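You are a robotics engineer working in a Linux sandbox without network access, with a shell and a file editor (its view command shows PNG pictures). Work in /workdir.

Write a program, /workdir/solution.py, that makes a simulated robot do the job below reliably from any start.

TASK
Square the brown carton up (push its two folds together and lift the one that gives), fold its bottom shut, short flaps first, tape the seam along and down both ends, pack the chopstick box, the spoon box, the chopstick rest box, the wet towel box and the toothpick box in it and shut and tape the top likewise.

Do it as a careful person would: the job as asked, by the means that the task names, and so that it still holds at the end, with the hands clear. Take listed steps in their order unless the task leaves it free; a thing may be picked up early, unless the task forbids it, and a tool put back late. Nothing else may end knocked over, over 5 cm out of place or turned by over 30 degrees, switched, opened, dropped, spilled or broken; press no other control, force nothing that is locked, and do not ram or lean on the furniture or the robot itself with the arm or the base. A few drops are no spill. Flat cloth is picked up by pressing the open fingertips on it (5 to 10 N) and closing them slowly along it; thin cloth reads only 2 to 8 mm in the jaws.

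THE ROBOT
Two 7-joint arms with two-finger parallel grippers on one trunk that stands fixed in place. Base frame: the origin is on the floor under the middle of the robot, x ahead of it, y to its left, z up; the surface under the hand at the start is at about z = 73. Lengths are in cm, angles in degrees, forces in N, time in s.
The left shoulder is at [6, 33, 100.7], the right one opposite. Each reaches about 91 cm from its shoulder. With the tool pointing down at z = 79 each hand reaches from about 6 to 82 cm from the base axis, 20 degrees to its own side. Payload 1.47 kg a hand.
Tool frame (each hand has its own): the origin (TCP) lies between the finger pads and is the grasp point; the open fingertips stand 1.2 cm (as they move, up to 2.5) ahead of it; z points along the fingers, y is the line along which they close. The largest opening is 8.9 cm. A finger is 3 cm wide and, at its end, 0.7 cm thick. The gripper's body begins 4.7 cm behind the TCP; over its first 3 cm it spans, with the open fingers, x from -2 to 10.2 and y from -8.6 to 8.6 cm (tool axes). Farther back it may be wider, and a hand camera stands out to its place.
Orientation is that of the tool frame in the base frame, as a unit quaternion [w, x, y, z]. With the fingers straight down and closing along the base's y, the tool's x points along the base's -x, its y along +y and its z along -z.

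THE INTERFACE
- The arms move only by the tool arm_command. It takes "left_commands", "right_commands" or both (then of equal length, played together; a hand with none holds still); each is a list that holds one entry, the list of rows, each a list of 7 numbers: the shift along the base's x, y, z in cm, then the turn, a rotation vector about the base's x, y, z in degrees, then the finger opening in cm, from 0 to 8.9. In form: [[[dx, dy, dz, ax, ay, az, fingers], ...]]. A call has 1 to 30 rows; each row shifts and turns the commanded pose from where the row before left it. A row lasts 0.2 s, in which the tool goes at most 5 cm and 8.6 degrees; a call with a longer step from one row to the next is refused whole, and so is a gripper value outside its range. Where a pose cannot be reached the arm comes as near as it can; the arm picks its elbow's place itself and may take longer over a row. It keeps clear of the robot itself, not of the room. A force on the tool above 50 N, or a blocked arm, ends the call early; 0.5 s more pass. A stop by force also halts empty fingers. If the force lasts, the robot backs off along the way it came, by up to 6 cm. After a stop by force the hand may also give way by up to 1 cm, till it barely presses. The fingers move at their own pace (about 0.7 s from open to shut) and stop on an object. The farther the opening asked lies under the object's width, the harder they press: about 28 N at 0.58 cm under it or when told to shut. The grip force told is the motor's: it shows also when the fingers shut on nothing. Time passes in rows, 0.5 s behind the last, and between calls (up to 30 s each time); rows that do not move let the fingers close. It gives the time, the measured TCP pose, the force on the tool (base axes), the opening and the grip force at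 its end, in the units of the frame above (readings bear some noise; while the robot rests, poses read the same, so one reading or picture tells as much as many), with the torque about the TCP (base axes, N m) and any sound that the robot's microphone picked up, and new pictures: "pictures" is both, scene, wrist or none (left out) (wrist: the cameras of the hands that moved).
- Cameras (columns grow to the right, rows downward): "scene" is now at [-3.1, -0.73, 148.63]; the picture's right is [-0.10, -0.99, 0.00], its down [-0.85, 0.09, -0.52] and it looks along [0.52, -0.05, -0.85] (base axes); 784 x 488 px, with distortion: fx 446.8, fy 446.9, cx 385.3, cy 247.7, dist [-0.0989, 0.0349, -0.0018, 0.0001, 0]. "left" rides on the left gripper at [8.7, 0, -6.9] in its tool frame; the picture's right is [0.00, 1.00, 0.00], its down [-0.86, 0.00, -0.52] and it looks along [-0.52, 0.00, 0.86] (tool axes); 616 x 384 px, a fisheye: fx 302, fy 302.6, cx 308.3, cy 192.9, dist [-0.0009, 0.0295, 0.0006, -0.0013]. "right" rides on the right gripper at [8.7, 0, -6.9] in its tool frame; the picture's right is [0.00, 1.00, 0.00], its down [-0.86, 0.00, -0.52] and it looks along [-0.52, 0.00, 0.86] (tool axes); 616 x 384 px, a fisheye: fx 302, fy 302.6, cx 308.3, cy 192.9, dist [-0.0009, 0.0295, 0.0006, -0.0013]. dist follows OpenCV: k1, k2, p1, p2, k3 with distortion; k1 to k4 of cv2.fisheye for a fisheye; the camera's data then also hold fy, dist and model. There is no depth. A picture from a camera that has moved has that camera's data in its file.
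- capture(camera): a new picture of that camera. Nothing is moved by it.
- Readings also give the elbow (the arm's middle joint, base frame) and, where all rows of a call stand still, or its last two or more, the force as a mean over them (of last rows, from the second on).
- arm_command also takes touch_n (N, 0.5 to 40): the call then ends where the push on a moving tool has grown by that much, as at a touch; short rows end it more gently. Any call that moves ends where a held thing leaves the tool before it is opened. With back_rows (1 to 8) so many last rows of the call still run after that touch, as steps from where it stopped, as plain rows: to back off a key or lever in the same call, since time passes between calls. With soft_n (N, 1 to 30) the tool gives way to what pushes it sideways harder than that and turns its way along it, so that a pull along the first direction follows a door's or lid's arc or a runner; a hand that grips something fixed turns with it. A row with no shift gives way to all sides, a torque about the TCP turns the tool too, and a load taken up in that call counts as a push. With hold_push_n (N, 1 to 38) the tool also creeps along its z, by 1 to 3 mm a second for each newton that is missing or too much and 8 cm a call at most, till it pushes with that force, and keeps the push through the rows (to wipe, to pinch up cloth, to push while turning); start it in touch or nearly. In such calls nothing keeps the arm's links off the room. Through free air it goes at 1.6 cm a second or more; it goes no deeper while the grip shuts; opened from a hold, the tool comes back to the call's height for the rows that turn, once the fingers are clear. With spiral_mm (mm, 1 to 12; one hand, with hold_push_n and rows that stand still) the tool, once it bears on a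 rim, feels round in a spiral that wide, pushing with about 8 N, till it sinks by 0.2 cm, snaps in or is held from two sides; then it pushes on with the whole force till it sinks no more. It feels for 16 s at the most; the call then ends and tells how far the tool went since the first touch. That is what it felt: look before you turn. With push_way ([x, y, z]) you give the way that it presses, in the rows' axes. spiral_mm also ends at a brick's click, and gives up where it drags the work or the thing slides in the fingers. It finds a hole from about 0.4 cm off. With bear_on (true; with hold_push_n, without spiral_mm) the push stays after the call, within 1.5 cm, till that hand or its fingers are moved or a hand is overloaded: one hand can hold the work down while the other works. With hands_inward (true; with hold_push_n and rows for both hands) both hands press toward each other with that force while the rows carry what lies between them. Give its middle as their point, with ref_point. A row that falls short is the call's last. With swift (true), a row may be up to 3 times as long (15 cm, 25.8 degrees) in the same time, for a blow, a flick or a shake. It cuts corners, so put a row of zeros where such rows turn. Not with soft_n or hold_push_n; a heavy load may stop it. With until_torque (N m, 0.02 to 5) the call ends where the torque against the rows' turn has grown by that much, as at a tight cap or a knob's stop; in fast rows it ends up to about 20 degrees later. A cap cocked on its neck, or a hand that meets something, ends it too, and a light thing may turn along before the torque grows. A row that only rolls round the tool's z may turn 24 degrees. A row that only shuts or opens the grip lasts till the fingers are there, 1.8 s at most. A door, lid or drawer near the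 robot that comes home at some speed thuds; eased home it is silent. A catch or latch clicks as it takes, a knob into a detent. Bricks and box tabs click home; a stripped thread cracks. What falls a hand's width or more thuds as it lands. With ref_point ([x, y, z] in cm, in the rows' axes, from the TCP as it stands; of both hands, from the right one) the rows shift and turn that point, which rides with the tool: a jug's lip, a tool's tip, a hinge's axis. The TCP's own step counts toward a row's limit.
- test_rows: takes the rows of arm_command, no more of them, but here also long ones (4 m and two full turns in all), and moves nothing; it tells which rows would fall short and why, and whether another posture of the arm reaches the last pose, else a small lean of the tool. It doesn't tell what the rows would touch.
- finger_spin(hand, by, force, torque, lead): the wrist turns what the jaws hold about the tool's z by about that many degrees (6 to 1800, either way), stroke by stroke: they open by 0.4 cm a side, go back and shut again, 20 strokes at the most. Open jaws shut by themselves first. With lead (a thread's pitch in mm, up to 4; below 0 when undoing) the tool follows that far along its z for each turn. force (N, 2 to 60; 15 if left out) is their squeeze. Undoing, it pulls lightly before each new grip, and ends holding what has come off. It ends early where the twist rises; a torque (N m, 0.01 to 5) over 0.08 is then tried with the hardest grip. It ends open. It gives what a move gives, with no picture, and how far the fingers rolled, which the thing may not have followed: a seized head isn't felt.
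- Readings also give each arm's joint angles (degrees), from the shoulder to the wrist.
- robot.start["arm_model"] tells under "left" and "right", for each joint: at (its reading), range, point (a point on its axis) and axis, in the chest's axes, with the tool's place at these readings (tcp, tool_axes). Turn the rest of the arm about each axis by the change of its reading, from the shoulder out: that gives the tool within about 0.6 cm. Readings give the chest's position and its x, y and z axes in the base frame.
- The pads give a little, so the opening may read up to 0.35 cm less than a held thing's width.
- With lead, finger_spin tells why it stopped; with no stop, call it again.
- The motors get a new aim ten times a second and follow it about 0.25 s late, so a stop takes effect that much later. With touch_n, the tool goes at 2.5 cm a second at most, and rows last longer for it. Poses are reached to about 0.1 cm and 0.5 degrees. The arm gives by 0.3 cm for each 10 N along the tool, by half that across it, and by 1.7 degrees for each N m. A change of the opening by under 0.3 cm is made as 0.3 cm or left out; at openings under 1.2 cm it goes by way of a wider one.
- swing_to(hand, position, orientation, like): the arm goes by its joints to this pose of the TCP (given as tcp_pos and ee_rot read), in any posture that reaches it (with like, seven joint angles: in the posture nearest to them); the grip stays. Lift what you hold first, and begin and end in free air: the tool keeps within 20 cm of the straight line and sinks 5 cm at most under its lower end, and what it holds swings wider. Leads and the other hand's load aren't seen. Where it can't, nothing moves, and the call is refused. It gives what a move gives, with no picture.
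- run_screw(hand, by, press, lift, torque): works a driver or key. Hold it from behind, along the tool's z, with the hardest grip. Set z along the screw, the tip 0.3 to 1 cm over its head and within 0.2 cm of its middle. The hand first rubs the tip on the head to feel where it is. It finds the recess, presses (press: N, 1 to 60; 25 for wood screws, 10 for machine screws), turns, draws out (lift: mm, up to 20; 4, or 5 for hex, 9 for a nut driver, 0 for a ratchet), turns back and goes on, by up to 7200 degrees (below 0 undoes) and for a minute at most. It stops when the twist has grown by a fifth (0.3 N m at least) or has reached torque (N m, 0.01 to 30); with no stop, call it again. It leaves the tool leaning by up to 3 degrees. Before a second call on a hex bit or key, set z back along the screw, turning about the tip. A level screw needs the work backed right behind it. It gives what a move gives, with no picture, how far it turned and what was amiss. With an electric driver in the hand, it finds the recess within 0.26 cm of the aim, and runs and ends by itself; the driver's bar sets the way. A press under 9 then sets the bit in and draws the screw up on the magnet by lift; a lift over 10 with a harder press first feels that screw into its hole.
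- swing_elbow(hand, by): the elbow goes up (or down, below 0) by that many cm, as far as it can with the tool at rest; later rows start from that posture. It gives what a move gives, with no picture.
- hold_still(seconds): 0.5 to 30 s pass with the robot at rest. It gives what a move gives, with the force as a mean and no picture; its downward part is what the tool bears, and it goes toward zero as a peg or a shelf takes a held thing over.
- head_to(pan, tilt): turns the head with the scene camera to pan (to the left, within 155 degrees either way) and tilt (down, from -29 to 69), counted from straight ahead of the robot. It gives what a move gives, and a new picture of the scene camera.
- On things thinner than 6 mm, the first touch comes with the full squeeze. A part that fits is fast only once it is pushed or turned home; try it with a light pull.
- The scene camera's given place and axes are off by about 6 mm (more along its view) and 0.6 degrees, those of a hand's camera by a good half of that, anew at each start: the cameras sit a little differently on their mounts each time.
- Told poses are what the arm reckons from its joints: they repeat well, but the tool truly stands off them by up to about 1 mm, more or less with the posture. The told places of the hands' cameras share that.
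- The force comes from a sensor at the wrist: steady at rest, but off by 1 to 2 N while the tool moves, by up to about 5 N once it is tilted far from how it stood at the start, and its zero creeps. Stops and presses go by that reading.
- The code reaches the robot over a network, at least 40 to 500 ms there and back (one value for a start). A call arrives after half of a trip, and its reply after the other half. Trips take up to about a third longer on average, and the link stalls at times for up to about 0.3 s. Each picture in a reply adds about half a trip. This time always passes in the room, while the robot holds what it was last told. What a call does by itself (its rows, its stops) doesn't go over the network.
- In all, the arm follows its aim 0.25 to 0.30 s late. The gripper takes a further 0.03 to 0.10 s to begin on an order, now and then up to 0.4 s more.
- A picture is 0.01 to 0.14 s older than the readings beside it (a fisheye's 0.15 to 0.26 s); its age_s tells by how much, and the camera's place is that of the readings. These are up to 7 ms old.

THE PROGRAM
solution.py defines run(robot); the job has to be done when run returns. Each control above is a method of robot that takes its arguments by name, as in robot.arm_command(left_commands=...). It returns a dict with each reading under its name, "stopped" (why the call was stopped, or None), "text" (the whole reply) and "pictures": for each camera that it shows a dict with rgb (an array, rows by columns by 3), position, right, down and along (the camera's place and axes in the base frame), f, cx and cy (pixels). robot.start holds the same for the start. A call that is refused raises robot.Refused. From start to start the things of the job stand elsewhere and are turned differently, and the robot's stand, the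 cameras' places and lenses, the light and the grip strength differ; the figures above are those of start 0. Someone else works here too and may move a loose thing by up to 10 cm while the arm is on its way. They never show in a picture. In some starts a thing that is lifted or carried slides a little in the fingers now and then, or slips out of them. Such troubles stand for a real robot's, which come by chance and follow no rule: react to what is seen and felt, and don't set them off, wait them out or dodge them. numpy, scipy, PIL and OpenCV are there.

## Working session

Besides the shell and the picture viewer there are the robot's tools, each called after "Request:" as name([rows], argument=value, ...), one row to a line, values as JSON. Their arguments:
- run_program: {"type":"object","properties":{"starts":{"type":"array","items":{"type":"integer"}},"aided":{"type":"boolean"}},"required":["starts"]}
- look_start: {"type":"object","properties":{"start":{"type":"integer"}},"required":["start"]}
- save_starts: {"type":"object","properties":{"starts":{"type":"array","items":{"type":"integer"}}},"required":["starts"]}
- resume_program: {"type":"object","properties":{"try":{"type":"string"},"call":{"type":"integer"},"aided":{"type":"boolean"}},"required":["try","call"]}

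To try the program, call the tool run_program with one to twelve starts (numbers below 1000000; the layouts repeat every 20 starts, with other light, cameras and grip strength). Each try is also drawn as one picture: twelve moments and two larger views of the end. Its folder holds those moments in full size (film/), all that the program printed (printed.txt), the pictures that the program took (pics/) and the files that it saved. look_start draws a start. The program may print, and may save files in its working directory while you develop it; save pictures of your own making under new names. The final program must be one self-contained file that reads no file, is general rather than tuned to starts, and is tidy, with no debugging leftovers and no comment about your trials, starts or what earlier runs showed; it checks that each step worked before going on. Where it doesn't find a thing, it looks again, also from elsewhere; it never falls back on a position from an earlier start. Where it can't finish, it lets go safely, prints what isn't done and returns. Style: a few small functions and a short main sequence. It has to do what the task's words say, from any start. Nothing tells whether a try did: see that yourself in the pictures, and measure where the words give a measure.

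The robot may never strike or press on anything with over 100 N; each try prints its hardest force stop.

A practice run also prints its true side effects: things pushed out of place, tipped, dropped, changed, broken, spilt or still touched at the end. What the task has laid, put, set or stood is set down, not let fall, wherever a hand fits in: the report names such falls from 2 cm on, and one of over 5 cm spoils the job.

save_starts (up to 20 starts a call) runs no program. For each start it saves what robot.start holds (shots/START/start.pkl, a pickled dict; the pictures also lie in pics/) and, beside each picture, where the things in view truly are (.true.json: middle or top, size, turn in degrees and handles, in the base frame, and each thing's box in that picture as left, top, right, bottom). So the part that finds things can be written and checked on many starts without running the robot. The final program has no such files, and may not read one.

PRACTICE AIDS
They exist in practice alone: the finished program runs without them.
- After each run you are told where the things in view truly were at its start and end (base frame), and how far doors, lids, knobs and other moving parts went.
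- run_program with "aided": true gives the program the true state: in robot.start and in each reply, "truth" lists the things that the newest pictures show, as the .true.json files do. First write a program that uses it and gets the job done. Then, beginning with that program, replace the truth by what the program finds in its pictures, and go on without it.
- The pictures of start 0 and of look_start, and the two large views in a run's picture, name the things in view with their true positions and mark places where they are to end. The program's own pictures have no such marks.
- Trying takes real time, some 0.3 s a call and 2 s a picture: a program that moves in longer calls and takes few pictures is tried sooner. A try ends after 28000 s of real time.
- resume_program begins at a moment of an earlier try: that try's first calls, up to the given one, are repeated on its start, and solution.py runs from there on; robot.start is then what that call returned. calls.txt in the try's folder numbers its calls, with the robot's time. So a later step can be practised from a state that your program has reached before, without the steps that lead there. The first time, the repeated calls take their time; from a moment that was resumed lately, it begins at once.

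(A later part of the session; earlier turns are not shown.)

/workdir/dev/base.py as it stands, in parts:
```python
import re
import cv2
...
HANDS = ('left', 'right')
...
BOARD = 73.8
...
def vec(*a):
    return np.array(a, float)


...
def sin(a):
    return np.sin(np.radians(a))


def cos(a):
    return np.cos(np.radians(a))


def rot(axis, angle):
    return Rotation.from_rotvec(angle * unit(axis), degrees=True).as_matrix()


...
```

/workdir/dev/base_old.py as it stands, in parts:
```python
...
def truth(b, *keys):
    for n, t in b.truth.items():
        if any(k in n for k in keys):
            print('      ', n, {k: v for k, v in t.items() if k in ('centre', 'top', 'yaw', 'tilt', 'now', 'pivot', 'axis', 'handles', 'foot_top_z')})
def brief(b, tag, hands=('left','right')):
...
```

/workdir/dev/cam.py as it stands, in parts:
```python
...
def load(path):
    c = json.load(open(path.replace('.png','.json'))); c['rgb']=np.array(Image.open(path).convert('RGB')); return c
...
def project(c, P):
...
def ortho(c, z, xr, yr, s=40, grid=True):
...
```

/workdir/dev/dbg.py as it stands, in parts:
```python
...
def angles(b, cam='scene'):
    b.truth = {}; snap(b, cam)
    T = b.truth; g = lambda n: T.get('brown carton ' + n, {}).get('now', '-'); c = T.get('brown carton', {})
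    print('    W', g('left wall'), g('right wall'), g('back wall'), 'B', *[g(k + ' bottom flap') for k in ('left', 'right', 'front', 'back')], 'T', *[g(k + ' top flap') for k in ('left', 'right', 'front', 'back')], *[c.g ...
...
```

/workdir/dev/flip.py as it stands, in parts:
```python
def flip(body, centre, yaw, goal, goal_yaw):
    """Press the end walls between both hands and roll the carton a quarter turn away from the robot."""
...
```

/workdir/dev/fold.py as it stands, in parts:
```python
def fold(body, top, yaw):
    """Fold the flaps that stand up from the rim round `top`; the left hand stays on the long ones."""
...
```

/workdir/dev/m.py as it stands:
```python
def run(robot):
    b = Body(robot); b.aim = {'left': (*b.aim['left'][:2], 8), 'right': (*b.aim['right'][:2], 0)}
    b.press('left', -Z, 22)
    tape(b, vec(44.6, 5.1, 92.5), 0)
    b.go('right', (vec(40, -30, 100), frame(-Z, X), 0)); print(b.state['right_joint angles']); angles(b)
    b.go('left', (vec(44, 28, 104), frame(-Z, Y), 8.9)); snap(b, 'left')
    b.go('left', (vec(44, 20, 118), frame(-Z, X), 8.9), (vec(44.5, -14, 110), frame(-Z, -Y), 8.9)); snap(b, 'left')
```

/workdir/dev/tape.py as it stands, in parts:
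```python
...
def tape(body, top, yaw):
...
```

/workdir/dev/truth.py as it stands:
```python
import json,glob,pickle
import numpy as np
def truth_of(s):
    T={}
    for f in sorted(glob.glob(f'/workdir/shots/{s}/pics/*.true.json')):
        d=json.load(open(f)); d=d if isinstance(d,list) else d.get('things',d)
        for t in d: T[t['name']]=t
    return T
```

View /workdir/v/a.png

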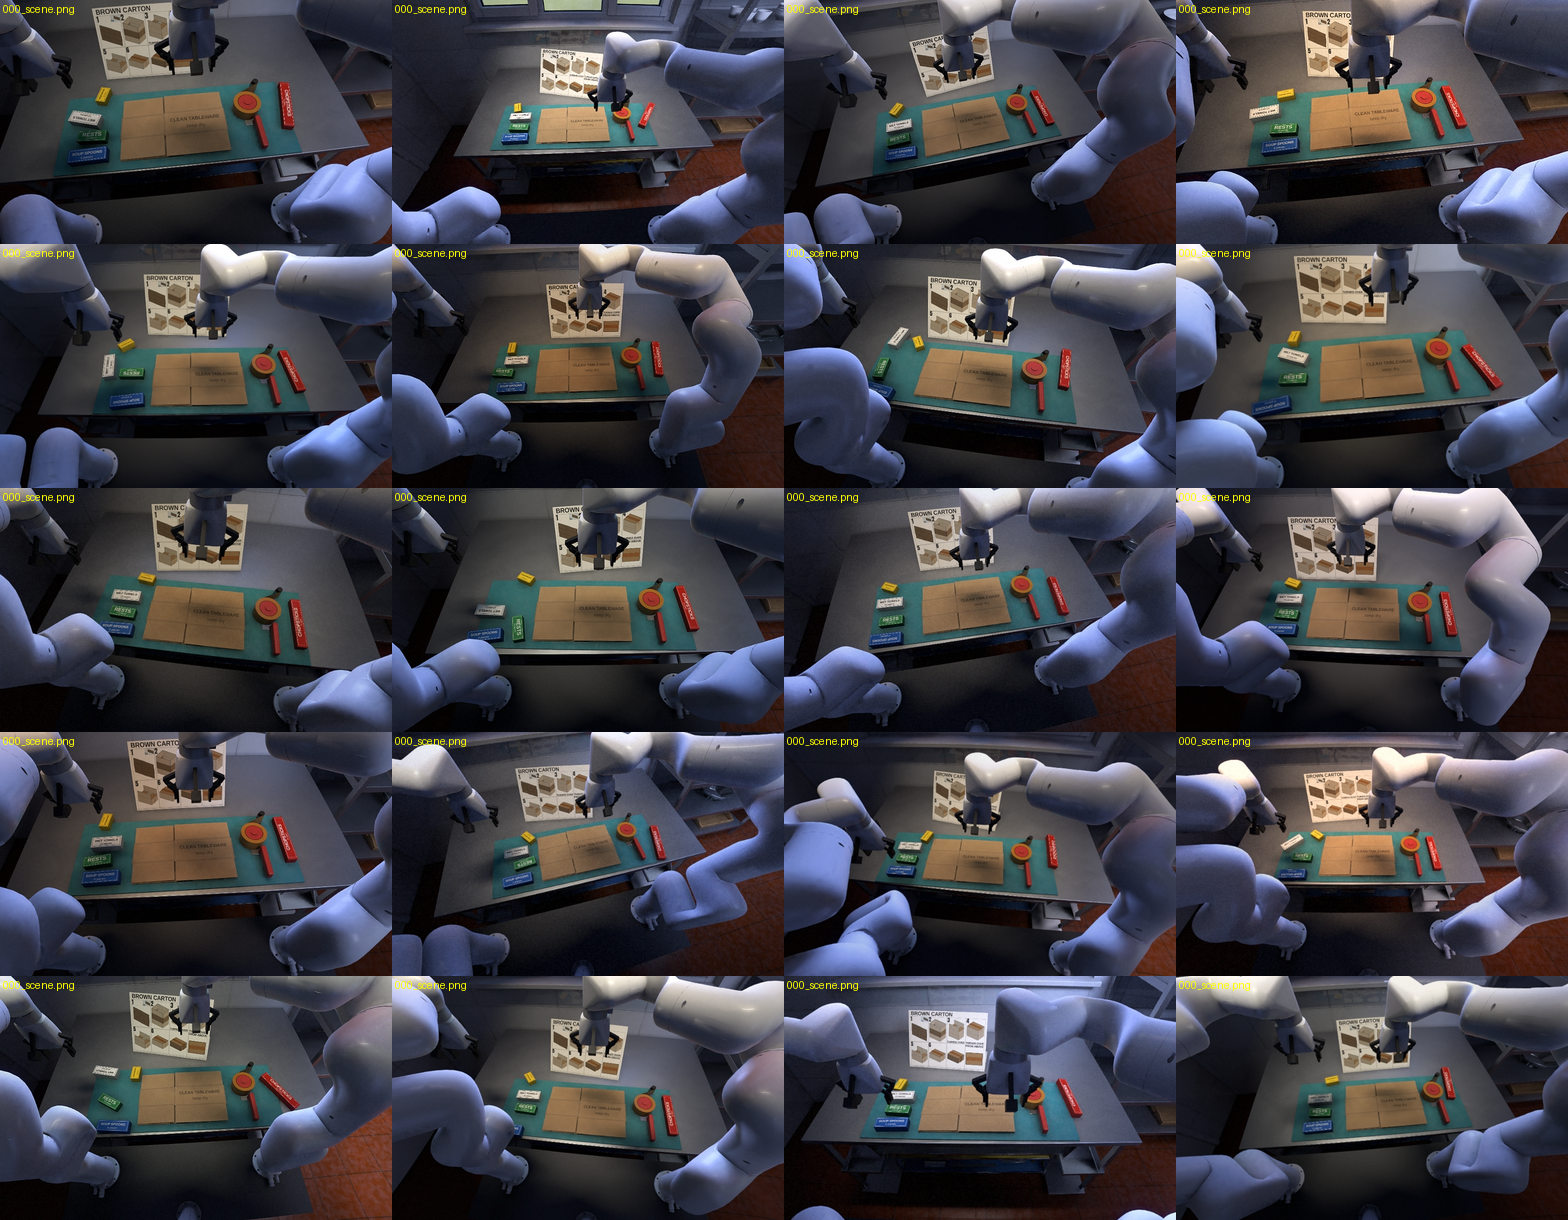

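```bash
cd /workdir; grep -n -A4 'def pad\|UP_CAM =\|def both' dev/base_old.py | head -40; cat runs/009_start0/printed.txt | cut -c1-150; cat runs/008_start1/printed.txt | cut -c1-150 | head -30
```

```text
137:UP_CAM = frame(-Z, -Y)
138-def gun_grip(gamma, G): return rot(Y, -gamma) @ G
139-def gun_pose(roller, u, phi, G, ROLLER=V(18.05,-3.35,0)):
140-    f=np.radians(phi); a=-np.cos(f)*Z-np.sin(f)*u; bb=-np.cos(f)*u+np.sin(f)*Z
141-    Rg=np.column_stack([a,bb,np.cross(a,bb)])
--
153:def both(b, wl, wr, step=3, turn=6, **kw):
154-    rows = {'left': [], 'right': []}; cur = {h: (*b.cmd[h], b.grip[h]) for h in rows}
155-    for ws in zip(wl, wr):
156-        seg = {}
157-        for h, w in zip(rows, ws):
--
168:def pad(point, R, w, side=0, x=0): return point - R @ V(x, side * w / 2, reach(w)), R, w
169-def restore(b):
170-    for h in ('left', 'right'):
171-        if b.last[h + '_finger_force'] > 8: b.grip[h] = 0
172-
   posture left -17 [-30. -16.  47. 147.  16.  45.   4.] [-54.  22.  68. 153.  17.  14.  -5.]
   posture right -20 [  4.  -9.  19. 145.   4.  44.  20.] [ 17.  18.  34. 117.   6.  33.  43.]
STOP touch
board t 14.3 l [40.8 24.2 76.3] F[0 0 0] w0.0
STOP touch
board t 17.8 r [ 40.8 -20.   76.2] F[0 0 1] w0.0
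STOP touch
touch t 21.2 l [40.8 24.3 76.5] F[0 1 0] w0.0 r [ 40.8 -18.6  76.4] F[0 0 0] w0.0
gap 41.52
load t 22.9 l [40.8 24.1 76.5] F[ 0 23  4] w0.0 r [ 40.8 -18.6  76.4] F[ -1 -26   5] w0.0
load t 23.9 l [40.8 24.  76.5] F[ 0 27  4] w0.0 r [ 40.8 -18.6  76.4] F[  1 -30   5] w0.0
8 t 26.5 l [40.8 24.1 76.5] F[ 0 27  4] w0.0 r [ 40.7 -18.4  78.1] F[  0 -31   2] w0.0
    W 7.5 None 172.5 B 0.0 -0.0 0.1 0.0 T 0.0 None 0.0 0.0 [43.7, 11.7, 74.0] -91.0 0
24 t 28.7 l [40.8 24.2 76.6] F[ 1 19  3] w0.0 r [ 40.8 -17.3  82.1] F[ -1 -22   7] w0.0
    W 21.8 None 158.3 B 0.0 -0.0 0.0 0.0 T 0.0 None 0.0 0.0 [43.7, 11.7, 74.0] -91.0 0
40 t 30.5 l [40.8 24.5 76.7] F[-2 10  8] w0.0 r [ 40.9 -15.5  85.4] F[ -3 -23  13] w0.0
    W 34.1 None 145.9 B 0.0 -0.0 0.1 0.0 T 0.0 None 0.0 0.0 [43.8, 11.9, 74.0] -90.0 0
STOP stopped in row 12 (right hand): the force on the tool passed its limit at 50 N (the readings are from after the stop); the commanded pose is now 
75 t 33.6 l [40.9 25.5 76.7] F[0 1 1] w0.0 r [41.2 -9.3 90.7] F[-1 -3  3] w0.0
    W 61.6 None 118.4 B 0.0 -0.0 0.1 0.0 T 0.0 None 0.2 0.0 [43.9, 12.1, 74.0] -90.0 0
    W 14.5 None 165.5 B 0.0 -0.0 0.1 0.0 T 0.0 None 0.2 0.0 [43.7, 11.6, 74.0] -90.0 0
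    W 14.5 None 165.5 B 0.0 -0.0 0.1 0.0 T 0.0 None 0.2 0.0 [43.7, 11.6, 74.0] -90.0 0
45 t 44.6 l [40.8 24.7 76.7] F[-2  9 10] w0.0 r [ 40.8 -10.1  88.2] F[ 0 -3  1] w5.08
    W 46.9 None 133.1 B 0.0 -0.0 0.1 0.0 T 0.0 None 0.2 0.0 [43.7, 11.7, 74.0] -90.0 0
80 t 48.4 l [40.8 19.4 76.5] F[0 1 1] w0.0 r [40.8 -7.9 93. ] F[ 0 -2  0] w5.08
    W 79.4 79.4 100.6 B 0.0 -0.0 0.1 0.0 T 0.0 None 0.2 0.0 [43.6, 5.4, 74.2] -90.0 1
press t 50.6 l [40.8 19.5 76.5] F[-1  5  1] w0.0 r [40.8 -7.6 92.5] F[-2 -5  6] w5.13
left off t 54.9 l [40.8 37.4 96.5] F[0 0 0] w0.0 r [40.8 -7.4 92.5] F[-1 -2  6] w5.13
    W 82.0 82.0 98.0 B 0.0 -0.0 0.1 0.0 T 0.0 None 0.1 0.0 [43.6, 5.4, 74.0] -90.0 0
STOP stopped in row 9 (right hand): the held thing left the tool; the commanded pose is now the measured one
105 t 57.8 r [40.8 -1.4 92. ] F[ 1 -1  3] w5.04
    W 106.7 106.7 73.3 B 0.0 -0.0 0.1 0.0 T 0.0 -0.0 0.1 0.0 [43.6, 5.4, 74.0] -90.0 0
125 t 60.4 r [40.8  3.4 89.7] F[1 0 3] w5.04
    W 106.7 124.8 55.2 B 0.0 -0.0 0.1 0.0 T 0.0 -0.0 0.1 0.0 [43.6, 5.4, 74.0] -90.0 0
135 t 62.2 r [40.8  5.2 87.7] F[ 0 -1  2] w5.04
    W 106.7 135.0 45.0 B 0.0 -0.0 0.1 0.0 T 0.0 -0.0 0.1 0.0 [43.6, 5.4, 74.0] -90.0 0
137 t 64.0 r [40.9  5.6 87.7] F[ 1 -2  7] w5.17
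    W 106.7 135.0 45.0 B 0.0 -0.0 0.1 0.0 T 0.0 -0.0 0.1 0.0 [43.8, 5.8, 74.0] -90.0 0
139 t 65.2 r [41.   5.7 87.7] F[ -4 -11  17] w5.17
    W 106.7 135.0 45.0 B 0.0 -0.0 0.1 0.0 T 0.0 -0.0 0.1 0.0 [43.8, 5.9, 74.0] -90.0 0
STOP stopped in row 3 (right hand): the held thing left the tool; the commanded pose is now the measured one
    W 94.1 94.1 85.9 B 0.0 -0.0 0.2 0.0 T 0.0 -0.0 0.1 0.0 [43.8, 5.9, 74.0] -90.0 0
   posture left -21 [ 0. 27. 12. 99. -6. 55. 15.] [-14.  41.  27. 104.  12.  36.  -4.]
   posture right -19 [ -6.  28.  18. 101.  15.  50.   1.] [25. 49. 16. 64.  5. 57. 32.]
STOP touch
board t 13.4 wall 21 l [62.7  24.01 76.2 ] F[0.1, 0.0, 0.4] T[-0.01, 0.05, 0.0] w0.0
STOP touch
board t 16.8 wall 27 r [ 62.65 -17.79  76.98] F[-0.4, 0.1, 0.6] T[-0.02, -0.03, -0.02] w4.99
STOP touch
touch t 21.9 wall 37 l [62.69 24.37 76.41] F[-0.2, 1.5, -0.1] T[0.04, -0.01, -0.02] w0.0 r [ 62.69 -15.54  77.12] F[-0.5, -1.2, -0.9] T[-0.03, -0.05, 
gap 40.42492591571482
22 t 25.2 wall 46 l [62.77 25.3  76.43] F[-0.5, 12.0, 1.1] T[0.24, 0.0, -0.13] w0.0 r [ 62.99 -13.85  82.71] F[-0.2, -14.4, 1.1] T[-0.41, -0.05, 0.03]
       walls 2.1 None 177.9  bottom LRFB 0.0 -0.0 0.0 0.0  top LRFB 0.0 None 0.0 0.0  at [65.7, 12.8, 75.6] -90.0 8
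45 t 28.3 wall 54 l [62.8  25.59 76.4 ] F[0.0, 15.0, 0.5] T[0.27, 0.0, -0.07] w0.0 r [ 63.34 -12.16  88.67] F[-0.6, -22.0, 5.5] T[-0.67, -0.01, 0.17] 
       walls 2.1 None 177.9  bottom LRFB 0.0 -0.0 0.0 0.0  top LRFB 0.0 None 0.0 0.0  at [65.8, 13.5, 77.4] -90.0 17
80 t 32.1 wall 65 l [62.87 19.94 76.15] F[0.4, 18.3, -5.4] T[0.38, -0.09, -0.04] w0.0 r [ 63.57 -11.38  94.2 ] F[-1.1, -24.9, 15.1] T[-0.08, 0.1, 0.27
       walls 2.0 None 178.0  bottom LRFB 0.0 -0.2 -0.0 0.1  top LRFB 0.0 None 0.0 -0.0  at [66.0, 8.5, 80.5] -89.0 33
press t 33.8 wall 69 l [62.87 19.97 76.15] F[0.6, 18.8, -5.2] T[0.36, -0.09, 0.02] w0.0 r [ 63.77 -11.48  93.86] F[-2.3, -32.2, 19.9] T[0.0, 0.17, 0.4
STOP stopped in row 6 (right hand): the held thing left the tool; the commanded pose is now the measured one
left off t 38.7 wall 81 l [62.76 36.17 96.44] F[0.1, 0.4, 0.0] T[-0.07, 0.0, 0.0] w0.0 r [62.68 -8.87 92.2 ] F[-0.4, 0.2, -1.1] T[0.02, -0.05, -0.03] 
       walls 2.0 None 178.0  bottom LRFB 0.4 -0.1 -0.1 0.1  top LRFB 0.8 None -0.7 0.2  at [65.9, 13.5, 79.4] -91.0 27
105 t 41.6 wall 88 r [62.77 -3.09 92.04] F[-0.9, -3.8, 1.1] T[0.01, -0.09, -0.04] w5.03
       walls 2.0 None 178.0  bottom LRFB 0.6 -0.1 -0.3 0.1  top LRFB 0.8 None -0.7 0.2  at [66.1, 18.7, 79.5] -90.0 28
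125 t 44.3 wall 94 r [62.93  1.76 89.97] F[-0.9, -6.0, 3.8] T[0.59, 0.05, 0.09] w5.19
       walls 2.0 None 178.0  bottom LRFB 0.6 -0.1 -0.3 0.1  top LRFB 0.7 None -0.7 0.2  at [66.2, 24.3, 78.9] -90.0 24
135 t 46.1 wall 100 r [63.03  3.68 88.28] F[-0.5, -7.2, 6.4] T[1.52, 0.1, 0.09] w5.5
       walls 2.0 None 178.0  bottom LRFB 0.6 -0.1 -0.3 0.1  top LRFB 0.7 None -0.7 0.2  at [66.3, 26.6, 78.4] -90.0 22
137 t 47.4 wall 104 r [63.06  4.12 87.95] F[-0.7, -6.7, 6.6] T[1.7, 0.13, 0.11] w5.54
       walls 2.0 None 178.0  bottom LRFB 0.6 -0.1 -0.3 0.1  top LRFB 0.7 None -0.7 0.2  at [66.3, 27.1, 78.3] -90.0 21
139 t 48.7 wall 108 r [63.1   4.44 87.62] F[-0.7, -7.1, 7.0] T[1.89, 0.16, 0.17] w5.62
       walls 2.0 None 178.0  bottom LRFB 0.6 -0.1 -0.4 0.1  top LRFB 0.7 None -0.7 0.2  at [66.4, 27.5, 78.2] -90.0 21
STOP stopped in row 7 (right hand): the held thing left the tool; the commanded pose is now the measured one
```

```bash
cd /workdir; cat > /tmp/e.py <<'E'
import sys; sys.path.insert(0,'dev')
from truth import *; from cam import *
import collections
D=collections.defaultdict(list)
for s in range(20):
    T=truth_of(s)
    for cam in ('scene','left','right'):
        f=f'shots/{s}/pics/000_{cam}.png'; c=load(f); im=cv2.blur(c['rgb'].astype(np.float32),(3,3))
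        d=json.load(open(f.replace('.png','.true.json'))); d=d if isinstance(d,list) else d.get('things',d)
        def put(n,P):
            uv=project(c,P).round().astype(int); ok=(uv[:,0]>0)&(uv[:,1]>0)&(uv[:,0]<im.shape[1])&(uv[:,1]<im.shape[0])
            if ok.mean()>.5: D[n,cam!='scene'].append(np.median(im[uv[ok,1],uv[ok,0]],0))
        g=np.stack(np.meshgrid(np.linspace(-.4,.4,9),np.linspace(-.4,.4,9)),-1).reshape(-1,2)
        for t in d:
            if t['name'].endswith('box') or t['name'] in('brown carton','teal prep board'):
                a=np.radians(t['yaw']); R=np.array([[np.cos(a),np.sin(a)],[-np.sin(a),np.cos(a)]])
                gg=g if 'board' not in t['name'] else np.c_[np.linspace(-.3,.3,30),np.full(30,-.45)]
                put(t['name'],np.c_[(gg*t['size'][:2])@R+t['centre'][:2],np.full(len(gg),t['foot_top_z'][1])])
                if 'board' in t['name']: put('table',np.c_[np.full(30,t['centre'][0]+20),t['centre'][1]+np.linspace(-45,-15,30),np.full(30,73)])
            if t['name']=='red tape gun':
                k=np.linspace(0,6.28,30); cc=np.array(t['centre'])+[3.9,.9,2.5]
                put('roll',cc+4.5*np.c_[np.cos(k),np.sin(k),0*k]); put('core',cc+2*np.c_[np.cos(k),np.sin(k),0*k]); put('handle',cc+np.c_[-9-k,0*k-2.6,0*k-1])
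for k in sorted(D):
    a=np.array(D[k]); h=cv2.cvtColor(a[None].astype(np.float32),cv2.COLOR_RGB2HSV)[0]; h[:,0]=np.where(h[:,0]>300,h[:,0]-360,h[:,0])
    p=np.percentile(h,[0,10,50,90,100],axis=0)
    print('%-20s %d n%2d'%(*k,len(a)),'H',p[:,0].round(),'S',p[:,1].round(2),'V',p[:,2].round())
E
python3 /tmp/e.py
```

```text
brown carton         0 n19 H [27. 28. 30. 32. 33.] S [0.42 0.43 0.47 0.54 0.56] V [112. 119. 136. 189. 198.]
brown carton         1 n38 H [27. 30. 33. 35. 60.] S [0.19 0.38 0.43 0.51 0.55] V [130. 155. 186. 240. 255.]
chopstick box        0 n20 H [-10.   1.   3.   5.   5.] S [0.39 0.51 0.66 0.71 0.76] V [137. 145. 159. 197. 209.]
chopstick box        1 n18 H [-4. -1.  2.  4.  5.] S [0.38 0.46 0.59 0.67 0.71] V [137. 162. 196. 218. 243.]
chopstick rest box   0 n20 H [112. 116. 128. 144. 151.] S [0.32 0.35 0.38 0.47 0.5 ] V [ 57.  65. 104. 124. 148.]
chopstick rest box   1 n38 H [ 89. 104. 127. 145. 150.] S [0.09 0.21 0.35 0.41 0.54] V [ 87. 102. 155. 210. 244.]
core                 0 n 9 H [-1.  1.  4.  5.  5.] S [0.65 0.7  0.74 0.78 0.78] V [141. 149. 168. 208. 218.]
core                 1 n10 H [ 2.  2.  3.  5. 10.] S [0.63 0.63 0.71 0.75 0.75] V [144. 149. 218. 235. 251.]
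handle               0 n 9 H [ -4.  -3.   3.  39. 180.] S [0.13 0.36 0.69 0.72 0.73] V [ 84.  92. 126. 159. 187.]
handle               1 n 7 H [-7. -2.  2.  5.  8.] S [0.31 0.4  0.63 0.68 0.71] V [115. 142. 194. 225. 245.]
roll                 0 n 9 H [20. 23. 29. 34. 40.] S [0.61 0.62 0.74 0.78 0.79] V [130. 134. 151. 172. 206.]
roll                 1 n10 H [21. 29. 33. 34. 36.] S [0.57 0.64 0.71 0.76 0.78] V [132. 144. 197. 231. 247.]
spoon box            0 n20 H [215. 217. 219. 221. 224.] S [0.26 0.51 0.59 0.7  0.73] V [ 79.  86. 107. 133. 170.]
spoon box            1 n26 H [ 25. 216. 219. 244. 248.] S [0.04 0.09 0.52 0.63 0.73] V [102. 133. 196. 241. 250.]
table                0 n20 H [-18.  16. 190. 244. 271.] S [0.02 0.04 0.11 0.32 0.42] V [ 76.  92. 110. 132. 137.]
table                1 n34 H [-56.   3. 207. 253. 288.] S [0.02 0.03 0.05 0.14 0.18] V [ 89. 115. 149. 182. 243.]
teal prep board      0 n20 H [166. 173. 182. 188. 193.] S [0.32 0.38 0.44 0.48 0.5 ] V [ 66.  73.  85. 101. 123.]
teal prep board      1 n19 H [166. 178. 185. 190. 192.] S [0.4  0.4  0.47 0.5  0.51] V [ 96. 121. 135. 174. 217.]
toothpick box        0 n20 H [41. 43. 45. 47. 48.] S [0.65 0.75 0.79 0.82 0.83] V [106. 165. 183. 221. 243.]
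toothpick box        1 n40 H [ 40.  46.  51.  58. 245.] S [0.24 0.32 0.58 0.8  0.84] V [ 22. 192. 236. 251. 254.]
wet towel box        0 n20 H [ 20.  24.  35. 181. 300.] S [0.02 0.02 0.1  0.22 0.22] V [ 97. 109. 171. 210. 230.]
wet towel box        1 n40 H [  1.  16.  43. 201. 244.] S [0.   0.01 0.04 0.14 0.24] V [ 39. 161. 223. 247. 252.]
```

```bash
cd /workdir; cat > /tmp/f.py <<'E'
import sys; sys.path.insert(0,'dev')
from truth import *; from cam import *
ims=[]
for s in (13,7):
    T=truth_of(s); g=T['red tape gun']['centre']; print(s,T['red tape gun'])
    c=load(f'shots/{s}/pics/000_right.png'); print(c['position'])
    ims.append(ortho(c,77.5,(g[0]-18,g[0]+18),(g[1]-10,g[1]+10),s=20))
c=load('runs/024_start0/pics/185_scene.png')
import os
f=sorted(glob.glob('runs/021_start0/pics/*scene.png'))[-1]; im=np.array(Image.open(f).convert('RGB'))[180:300,480:660]; im=cv2.resize(im,None,fx=3,fy=3,interpolation=cv2.INTER_CUBIC)
f=sorted(glob.glob('runs/020_start0/pics/*left.png'))[2]; im2=np.array(Image.open(f).convert('RGB'))[:360,40:580]
H=ims[0].shape[0]; ims=[i[:720,:400] for i in ims]
Image.fromarray(np.hstack(ims+[np.vstack([im,im2])])).save('v/a.png')
E
python3 /tmp/f.py
```

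```text
13 {'name': 'red tape gun', 'centre': [44.6, -41.3, 76.7], 'size': [30.7, 12.5, 5.8], 'yaw': -1.0, 'tilt': 0, 'foot_top_z': [73.8, 79.6], 'handles': [[35.3, -43.0, 76.7]], 'box': [447, 161, 509, 257]}
[33.36, -19.47, 109.77]
7 {'name': 'red tape gun', 'centre': [45.4, -35.0, 76.7], 'size': [30.7, 12.5, 5.8], 'yaw': 1.0, 'tilt': 0, 'foot_top_z': [73.8, 79.6], 'handles': [[36.1, -36.8, 76.7]], 'box': [494, 165, 569, 297]}
[41.11, -10.54, 111.86]
```

View /workdir/v/a.png

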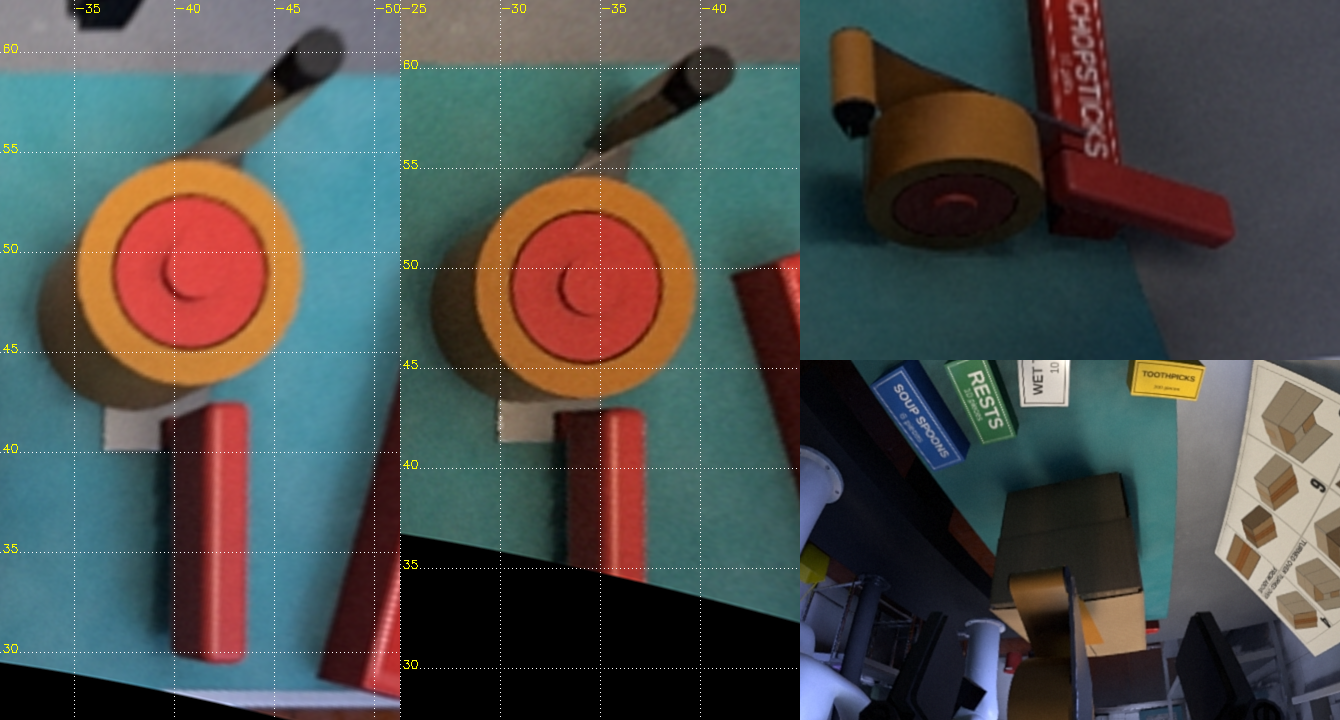

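```bash
cd /workdir; cat > dev/see.py <<'E'


Thing = namedtuple('Thing', 'name colour parts')
Pose = namedtuple('Pose', 'place yaw')
# Middle and half range of the hue, and the least saturation.
COLOURS = {'teal': (181, 24, .2), 'brown': (36, 24, .2), 'red': (0, 16, .3), 'orange': (14, 29, .55), 'yellow': (52, 14, .4),
           'green': (122, 36, .15), 'blue': (226, 20, .35)}


def block(x, y, z, middle=(0, 0)):
    return np.array([(middle[0] + a * x / 2, middle[1] + b * y / 2, c) for a in (-1, 1) for b in (-1, 1) for c in (0, z)])


def carton(across, height, along=24.8):
    return Thing('carton', 'brown', [block(across, along, height)])


MAT = Thing('board', 'teal', [block(35, 92, 0)])
FLAT, TUBE, STANDING = carton(27.2, 1.2, 41.4), carton(27.2, 17.8), carton(17.8, 27.2)
HALF_SHUT, LYING, SHUT = carton(17.8, 18.9), carton(18.9, 17.8), carton(17.8, 10.8)
GUN = Thing('tape gun', 'orange', [block(13.4, 2.2, 4.8, (-4.5, 0)),
                                   np.array([(8 + 5.3 * cos(a), 2.6 + 5.3 * sin(a), z) for a in range(0, 360, 15) for z in (.6, 5.4)])])
BOXES = [Thing('chopstick box', 'red', [block(22.5, 4.2, 3)]), Thing('spoon box', 'blue', [block(14, 5, 3.6)]),
         Thing('chopstick rest box', 'green', [block(11, 4.5, 3)]), Thing('wet towel box', 'white', [block(12.5, 5, 3.6)]),
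         Thing('toothpick box', 'yellow', [block(7.5, 4.2, 3.2)])]


def pixels(picture, points):
    """Where points of the base frame show in a picture; -1 where they do not."""
    q = (points - picture['position']) @ np.transpose([picture['right'], picture['down'], picture['along']])
    k, ahead = picture.get('dist', np.zeros(5)), q[..., 2:] > .3 * np.linalg.norm(q, axis=-1, keepdims=True)
    spot = q[..., :2] / np.where(ahead, q[..., 2:], 1)
    r = np.linalg.norm(spot, axis=-1, keepdims=True) + 1e-9
    if picture.get('model') == 'fisheye':
        spot *= np.arctan(r) / r * np.polyval([*k[::-1], 1], np.arctan(r) ** 2)
    else:
        spot = spot * np.polyval([k[4], k[1], k[0], 1], r * r) + 2 * spot * (spot @ [[k[3]], [k[2]]]) + r * r * [k[3], k[2]]
    spot = spot * [picture['f'], picture.get('fy', picture['f'])] + [picture['cx'], picture['cy']]
    return np.where(ahead, spot, -1).astype(np.float32)


def tint(picture, colour):
    """How much each pixel looks like a colour, from 0 to 1."""
    hue, saturation, value = cv2.split(cv2.cvtColor(cv2.GaussianBlur(picture['rgb'].astype(np.float32), (0, 0), .7), cv2.COLOR_RGB2HSV))
    if colour == 'white':
        board = np.average(value, weights=tint(picture, 'teal') * value ** 2 + 1)
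        return np.clip((value / board - 1) / .7, 0, 1) * np.clip((.38 - saturation) / .1, 0, 1)
    middle, spread, least = COLOURS[colour]
    return np.clip((spread - abs((hue - middle + 180) % 360 - 180)) / 8 + .5, 0, 1) * np.clip((saturation - least) / .12 + .5, 0, 1)


def match(pictures, thing, pose, span, turns, cell):
    """Best pose within a span and some turns for the thing's outline, and the contrast along that outline."""
    corners = np.concatenate(thing.parts)
    band, steps = 3, round(span / cell)
    half = round(1.3 * np.linalg.norm(corners, axis=1).max() / cell) + 3 * band
    line = np.arange(-half - steps, half + steps + 1) * cell
    top = pose.place + Z * corners[:, 2].max()
    grid = top + line[:, None, None] * Y + line[:, None] * X
    scores, ideal = np.zeros((len(turns), 2 * steps + 1, 2 * steps + 1)), 1e-9
    for picture in pictures:
        eye, spots = picture['position'] - top, pixels(picture, grid)
        seen = cv2.remap(np.ones(picture['rgb'].shape[:2], np.float32), spots, None, cv2.INTER_NEAREST)
        shade = tint(picture, 'teal') if thing is MAT else (tint(picture, thing.colour) + 1 - tint(picture, 'teal')) / 2
        shade = cv2.remap(shade.astype(np.float32), spots, None, cv2.INTER_LINEAR, borderMode=cv2.BORDER_REPLICATE)
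        for score, turn in zip(scores, turns):
            mask = np.zeros((2 * half + 1,) * 2, np.uint8)
            for part in thing.parts:
                rays = pose.place + part @ rot(Z, pose.yaw + turn).T - picture['position']
                outline = cv2.convexHull(((eye - rays * eye[2] / rays[:, 2:])[:, :2] / cell + half).astype(np.float32))
                cv2.fillConvexPoly(mask, np.int32(outline * 16), 255, cv2.LINE_AA, 4)
            mask = mask.astype(np.float32) / 255
            edge = mask - cv2.GaussianBlur(mask, (0, 0), band)
            edge *= cv2.erode(seen, np.ones((9, 9)))[steps:-steps, steps:-steps] / np.linalg.norm(eye)
            score += cv2.matchTemplate(shade - .5, edge, cv2.TM_CCORR)
            ideal += (edge * (mask - .5)).sum() / len(turns)
    turn, row, column = np.unravel_index(scores.argmax(), scores.shape)
    return Pose(pose.place + vec(column - steps, row - steps, 0) * cell, pose.yaw + turns[turn]), scores.max() / ideal


def refine(pictures, thing, pose):
    pose, _ = match(pictures, thing, pose, 2.5, np.arange(-6, 7, 2), .25)
    return match(pictures, thing, pose, .6, np.arange(-1.5, 1.6, .5), .12)
E
sed -i 's/^import re$/import re\nfrom collections import namedtuple\n/' dev/base.py
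cat > dev/mk.sh <<'E'
cd /workdir; cat dev/base.py dev/see.py dev/dbg.py dev/flip.py dev/fold.py dev/tape.py dev/m.py > solution.py
E
cat > dev/vt.py <<'E'
import sys,time,pickle; sys.path.insert(0,'/workdir/dev')
from truth import truth_of
exec(open('/workdir/dev/base.py').read()+open('/workdir/dev/see.py').read())
np.set_printoptions(precision=1,suppress=True,linewidth=200)
def true_pose(T,th):
    n={'board':'teal prep board','carton':'brown carton','tape gun':'red tape gun'}.get(th.name,th.name)
    if n not in T: return None
    t=T[n]; c=vec(*t['centre'][:2],BOARD); y=t['yaw']
    if th is MAT: return Pose(c,y+90)
    if th is FLAT: return Pose(c+rot(Z,y+90)@vec(0,-8.5,0),y+90)
    if th is GUN: return Pose(c+rot(Z,y)@vec(-4.1,-1.7,0),y)
    return Pose(c,y)
def err(p,t,sym=180): return np.r_[(p.place-t.place)[:2],(p.yaw-t.yaw+sym/2)%sym-sym/2]
if __name__=='__main__':
  for s in map(int,sys.argv[1:]):
    st=pickle.load(open(f'/workdir/shots/{s}/start.pkl','rb')); P=st['pictures']; T=truth_of(s); t0=time.time()
    mat,q=match([P['scene']],MAT,Pose(vec(50,0,BOARD),0),25,np.arange(-6,7,3),1); mat,q=refine([P['scene']],MAT,mat)
    print(s,'mat',err(mat,true_pose(T,MAT)),round(q,2))
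    for th in [FLAT,GUN]+BOXES:
        t=true_pose(T,th)
        if t is None: continue
        p,q0=match([P['scene']],th,mat,48 if th is not FLAT else 20,np.arange(-90,90,6) if th in BOXES else np.arange(-30,31,5),.6); p,q=refine([P['scene']],th,p)
        o='  %-18s %-18s %.2f %.2f'%(th.name,err(p,t),q0,q)
        for h in HANDS:
            uv=pixels(P[h],t.place+np.concatenate(th.parts)@rot(Z,t.yaw).T)
            if ((uv>0)&(uv<[616,384])).all(1).mean()>.6: r,q=refine([P[h]],th,p); o+=' | %s %-18s %.2f'%(h[0],err(r,t),q)
        print(o)
    print(round(time.time()-t0,1))
E
sed -i 's/if th in BOXES/if any(th is x for x in BOXES)/' dev/vt.py; python3 dev/vt.py 0 1 4 6 7 15
```

```text
0 mat [-0.7 -0.5  0.5] 0.53
  carton             [-0.4 -0.7  0.5]   0.64 0.41 | l [-0.1 -0.5  0. ]   0.57 | r [ 0.4 -0.8  0. ]   0.51
  tape gun           [-0.4  0.3 -1. ]   0.67 0.37 | r [-0.1  0.5 -3. ]   0.37
  chopstick box      [-0.2  0.1  0.5]   0.66 0.50 | r [ 0.4 -0.  -0.5]   0.46
  spoon box          [-0.7 -0.2  0. ]   0.67 0.72 | l [-0.   0.2 -0.5]   0.65 | r [0.6 0.2 0. ]      0.80
  chopstick rest box [-0.9  0.2  1.5]   0.44 0.39 | l [ 0.1 -0.1  0.5]   0.58 | r [ 0.8  0.4 -5.5]   0.42
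  wet towel box      [-1.  -0.3  0. ]   0.44 0.34 | l [ 0.2  0.1 -0.5]   0.50 | r [ 0.6  0.2 -1.5]   0.43
  toothpick box      [-1. -0.  2.]      0.63 0.46 | l [ 0.2 -0.   0.5]   0.49 | r [ 0.6  0.2 -0.5]   0.45
1.6
1 mat [ 0.3  1.  -1. ] 0.56
  carton             [ 0.8  0.2 -0.5]   0.64 0.37 | l [ 0.1 -0.1  0.5]   0.32 | r [-0.1  0.5 -0.5]   0.42
  tape gun           [-0.3  1.1 -1. ]   0.59 0.22 | r [-0.3  0.2 -2. ]   0.31
  chopstick box      [0.  1.1 0. ]      0.46 0.41 | r [-0.1 -0.4  0. ]   0.48
  spoon box          [ 1.2  0.9 -0.5]   0.64 0.55 | l [0.3 0.1 0.5]      0.52 | r [ 0.1  0.4 -3. ]   0.61
  chopstick rest box [2.4 1.2 1. ]      0.51 0.29 | l [ 2.5  0.5 -1.5]   0.19 | r [-0.2 -0.2 -4. ]   0.35
  wet towel box      [ 1.5  0.8 -6.5]   0.43 0.25 | l [ 0.6  0.4 -6. ]   0.11 | r [ 0.1  0.3 -5. ]   0.18
  toothpick box      [1.3 0.8 2.5]      0.55 0.30 | l [-1.8  1.   8. ]   0.06 | r [-0.3 -0.2  6. ]   0.24
1.5
4 mat [-0.2 -0.2  0. ] 0.55
  carton             [ 0.  -0.4  0.5]   0.77 0.53 | l [ 0.  -0.5  0. ]   0.55
  chopstick box      [ 0.2 -0.5  0. ]   0.60 0.52 | r [-0.4  0.7  1. ]   0.41
  spoon box          [-0.1  0.1  0. ]   0.72 0.81 | l [0.1 0.2 0. ]      0.59
  chopstick rest box [0.1 0.2 1. ]      0.75 0.60 | l [0.3 0.2 0.5]      0.68 | r [-0.1 -0.5 -2. ]   0.66
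  wet towel box      [0.  0.2 2. ]      0.46 0.27 | l [0.4 0.4 0.5]      0.41 | r [-0.6 -0.7 -0.5]   0.18
  toothpick box      [  0.    0.1 -10.5] 0.54 0.32 | l [ 0.4  0.1 -5. ]   0.40 | r [-0.8 -1.2 -6. ]   0.38
1.3
6 mat [ 0.6  0.2 -0.5] 0.51
  carton             [0.7 0.1 0.5]      0.77 0.52 | l [-0.5 -0.5  0.5]   0.50 | r [-0.6 -1.4  0.5]   0.42
  tape gun           [ 0.9  0.1 -0.5]   0.58 0.31 | r [-0.6  0.6 -2.5]   0.45
  chopstick box      [ 0.6 -0.1  0. ]   0.59 0.51 | r [0.1 0.4 0.5]      0.43
  spoon box          [ 0.9  0.7 -1.5]   0.44 0.39 | l [-0.6 -0.2 -0.5]   0.40
  chopstick rest box [1.  0.6 3.5]      0.67 0.51 | l [-0.2 -0.1  0. ]   0.77
  wet towel box      [ 1.4  0.5 -1. ]   0.40 0.25 | l [-0.1 -0.   1.5]   0.28 | r [-0.2 -1.8 -1.5]   0.17
  toothpick box      [ 1.2  0.5 -1. ]   0.65 0.41 | l [-0.5 -0.1  1.5]   0.34 | r [-0.5 -0.9  2. ]   0.49
1.4
7 mat [-0.  -0.2  0. ] 0.52
  carton             [ 0.1 -0.4  0. ]   0.83 0.53 | l [ 0.1 -0.4 -1. ]   0.51
  tape gun           [ 0.3 -0.7 -0.5]   0.71 0.31 | r [-0.8  1.5 -3.5]   0.44
  chopstick box      [ 0.4 -1.3  0. ]   0.59 0.50 | r [-0.5  1.3 -1. ]   0.47
  spoon box          [-0.3  0.   0.5]   0.49 0.60
  chopstick rest box [ 0.1 -0.2  2.5]   0.72 0.48 | l [ 0.7 -0.2 -1. ]   0.53 | r [-0.  -0.1  0. ]   0.54
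  wet towel box      [ 0.2 -0.   0. ]   0.58 0.38 | l [ 0.2 -0.1 -1. ]   0.49 | r [0.  0.2 0. ]      0.47
  toothpick box      [-0.3 -0.  -0.5]   0.49 0.30 | l [-0.8 -0.  -0.5]   0.37 | r [-0.3  0.1 -8. ]   0.31
1.4
15 mat [ 0.2 -0.2 -1. ] 0.34
  carton             [ 0.3 -0.2  0. ]   0.76 0.44 | l [-0.4 -0.4 -0.5]   0.52 | r [-0.2 -0.7 -0.5]   0.50
  tape gun           [-0.1 -0.4 -2. ]   0.66 0.30 | r [-0.6  0.6 -2.5]   0.39
  chopstick box      [ 0.  -0.3 -1. ]   0.66 0.46 | r [-0.1  0.4 -0.5]   0.52
  spoon box          [0.5 0.2 0. ]      0.59 0.55
  chopstick rest box [ 0.8  0.1 -1.5]   0.76 0.61 | l [-0.3  0.1  0. ]   0.59 | r [-0.   0.6 -3. ]   0.56
  wet towel box      [ 0.8 -0.1  3. ]   0.46 0.27 | l [-0.2  0.2  0.5]   0.48 | r [-0.4  0.7 -1. ]   0.29
  toothpick box      [ 0.9  0.1 -1.5]   0.61 0.30 | l [-0.1  0.2  0. ]   0.41 | r [-0.1  0.4  1. ]   0.54
1.4
```

```bash
cd /workdir; cat > dev/show.py <<'E'
exec(open('/workdir/dev/vt.py').read().split("if __name__")[0])
from PIL import Image
def view(pic,th,poses,size=240):
    pts=pixels(pic,poses[0].place+np.concatenate(th.parts)@rot(Z,poses[0].yaw).T); c=(pts.max(0)+pts.min(0))/2; r=np.ptp(pts,axis=0).max()*.75; k=size/2/r
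    M=np.float32([[k,0,size/2-k*c[0]],[0,k,size/2-k*c[1]]])
    sh=(tint(pic,th.colour)+1-tint(pic,'teal'))/2
    out=[cv2.warpAffine(pic['rgb'],M,(size,size),flags=cv2.INTER_CUBIC),cv2.cvtColor(cv2.warpAffine(np.uint8(sh*255),M,(size,size)),cv2.COLOR_GRAY2RGB)]
    for p,col in zip(poses,((0,255,0),(255,0,255))):
        for part in th.parts:
            P=p.place+part@rot(Z,p.yaw).T; P=np.concatenate([P[:,None]*t+P[None]*(1-t) for t in np.linspace(0,1,9)]).reshape(-1,3)
            h=cv2.convexHull(pixels(pic,P)@M[:,:2].T+M[:,2]); cv2.polylines(out[1],[np.int32(h*16)],True,col,1,cv2.LINE_AA,4)
    return np.vstack(out)
def sheet(ims,cols=6):
    ims=ims+[ims[0]*0]*(-len(ims)%cols); Image.fromarray(np.vstack([np.hstack(ims[i:i+cols]) for i in range(0,len(ims),cols)])).save('/workdir/v/a.png')
if __name__=='__main__':
    ims=[]
    for s,cam,th in ((1,'left',BOXES[2]),(1,'left',BOXES[3]),(1,'left',BOXES[4]),(1,'scene',BOXES[3]),(4,'scene',BOXES[4]),(4,'left',BOXES[4]),(0,'right',GUN),(6,'right',GUN),(0,'scene',GUN),(0,'left',FLAT),(6,'right',FLAT),(4,'scene',FLAT)):
        pic=pickle.load(open(f'/workdir/shots/{s}/start.pkl','rb'))['pictures'][cam]; t=true_pose(truth_of(s),th)
        ims.append(view(pic,th,[t,refine([pic],th,t)[0]]))
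    sheet(ims)
E
python3 dev/show.py
```

```text
(no output)
```

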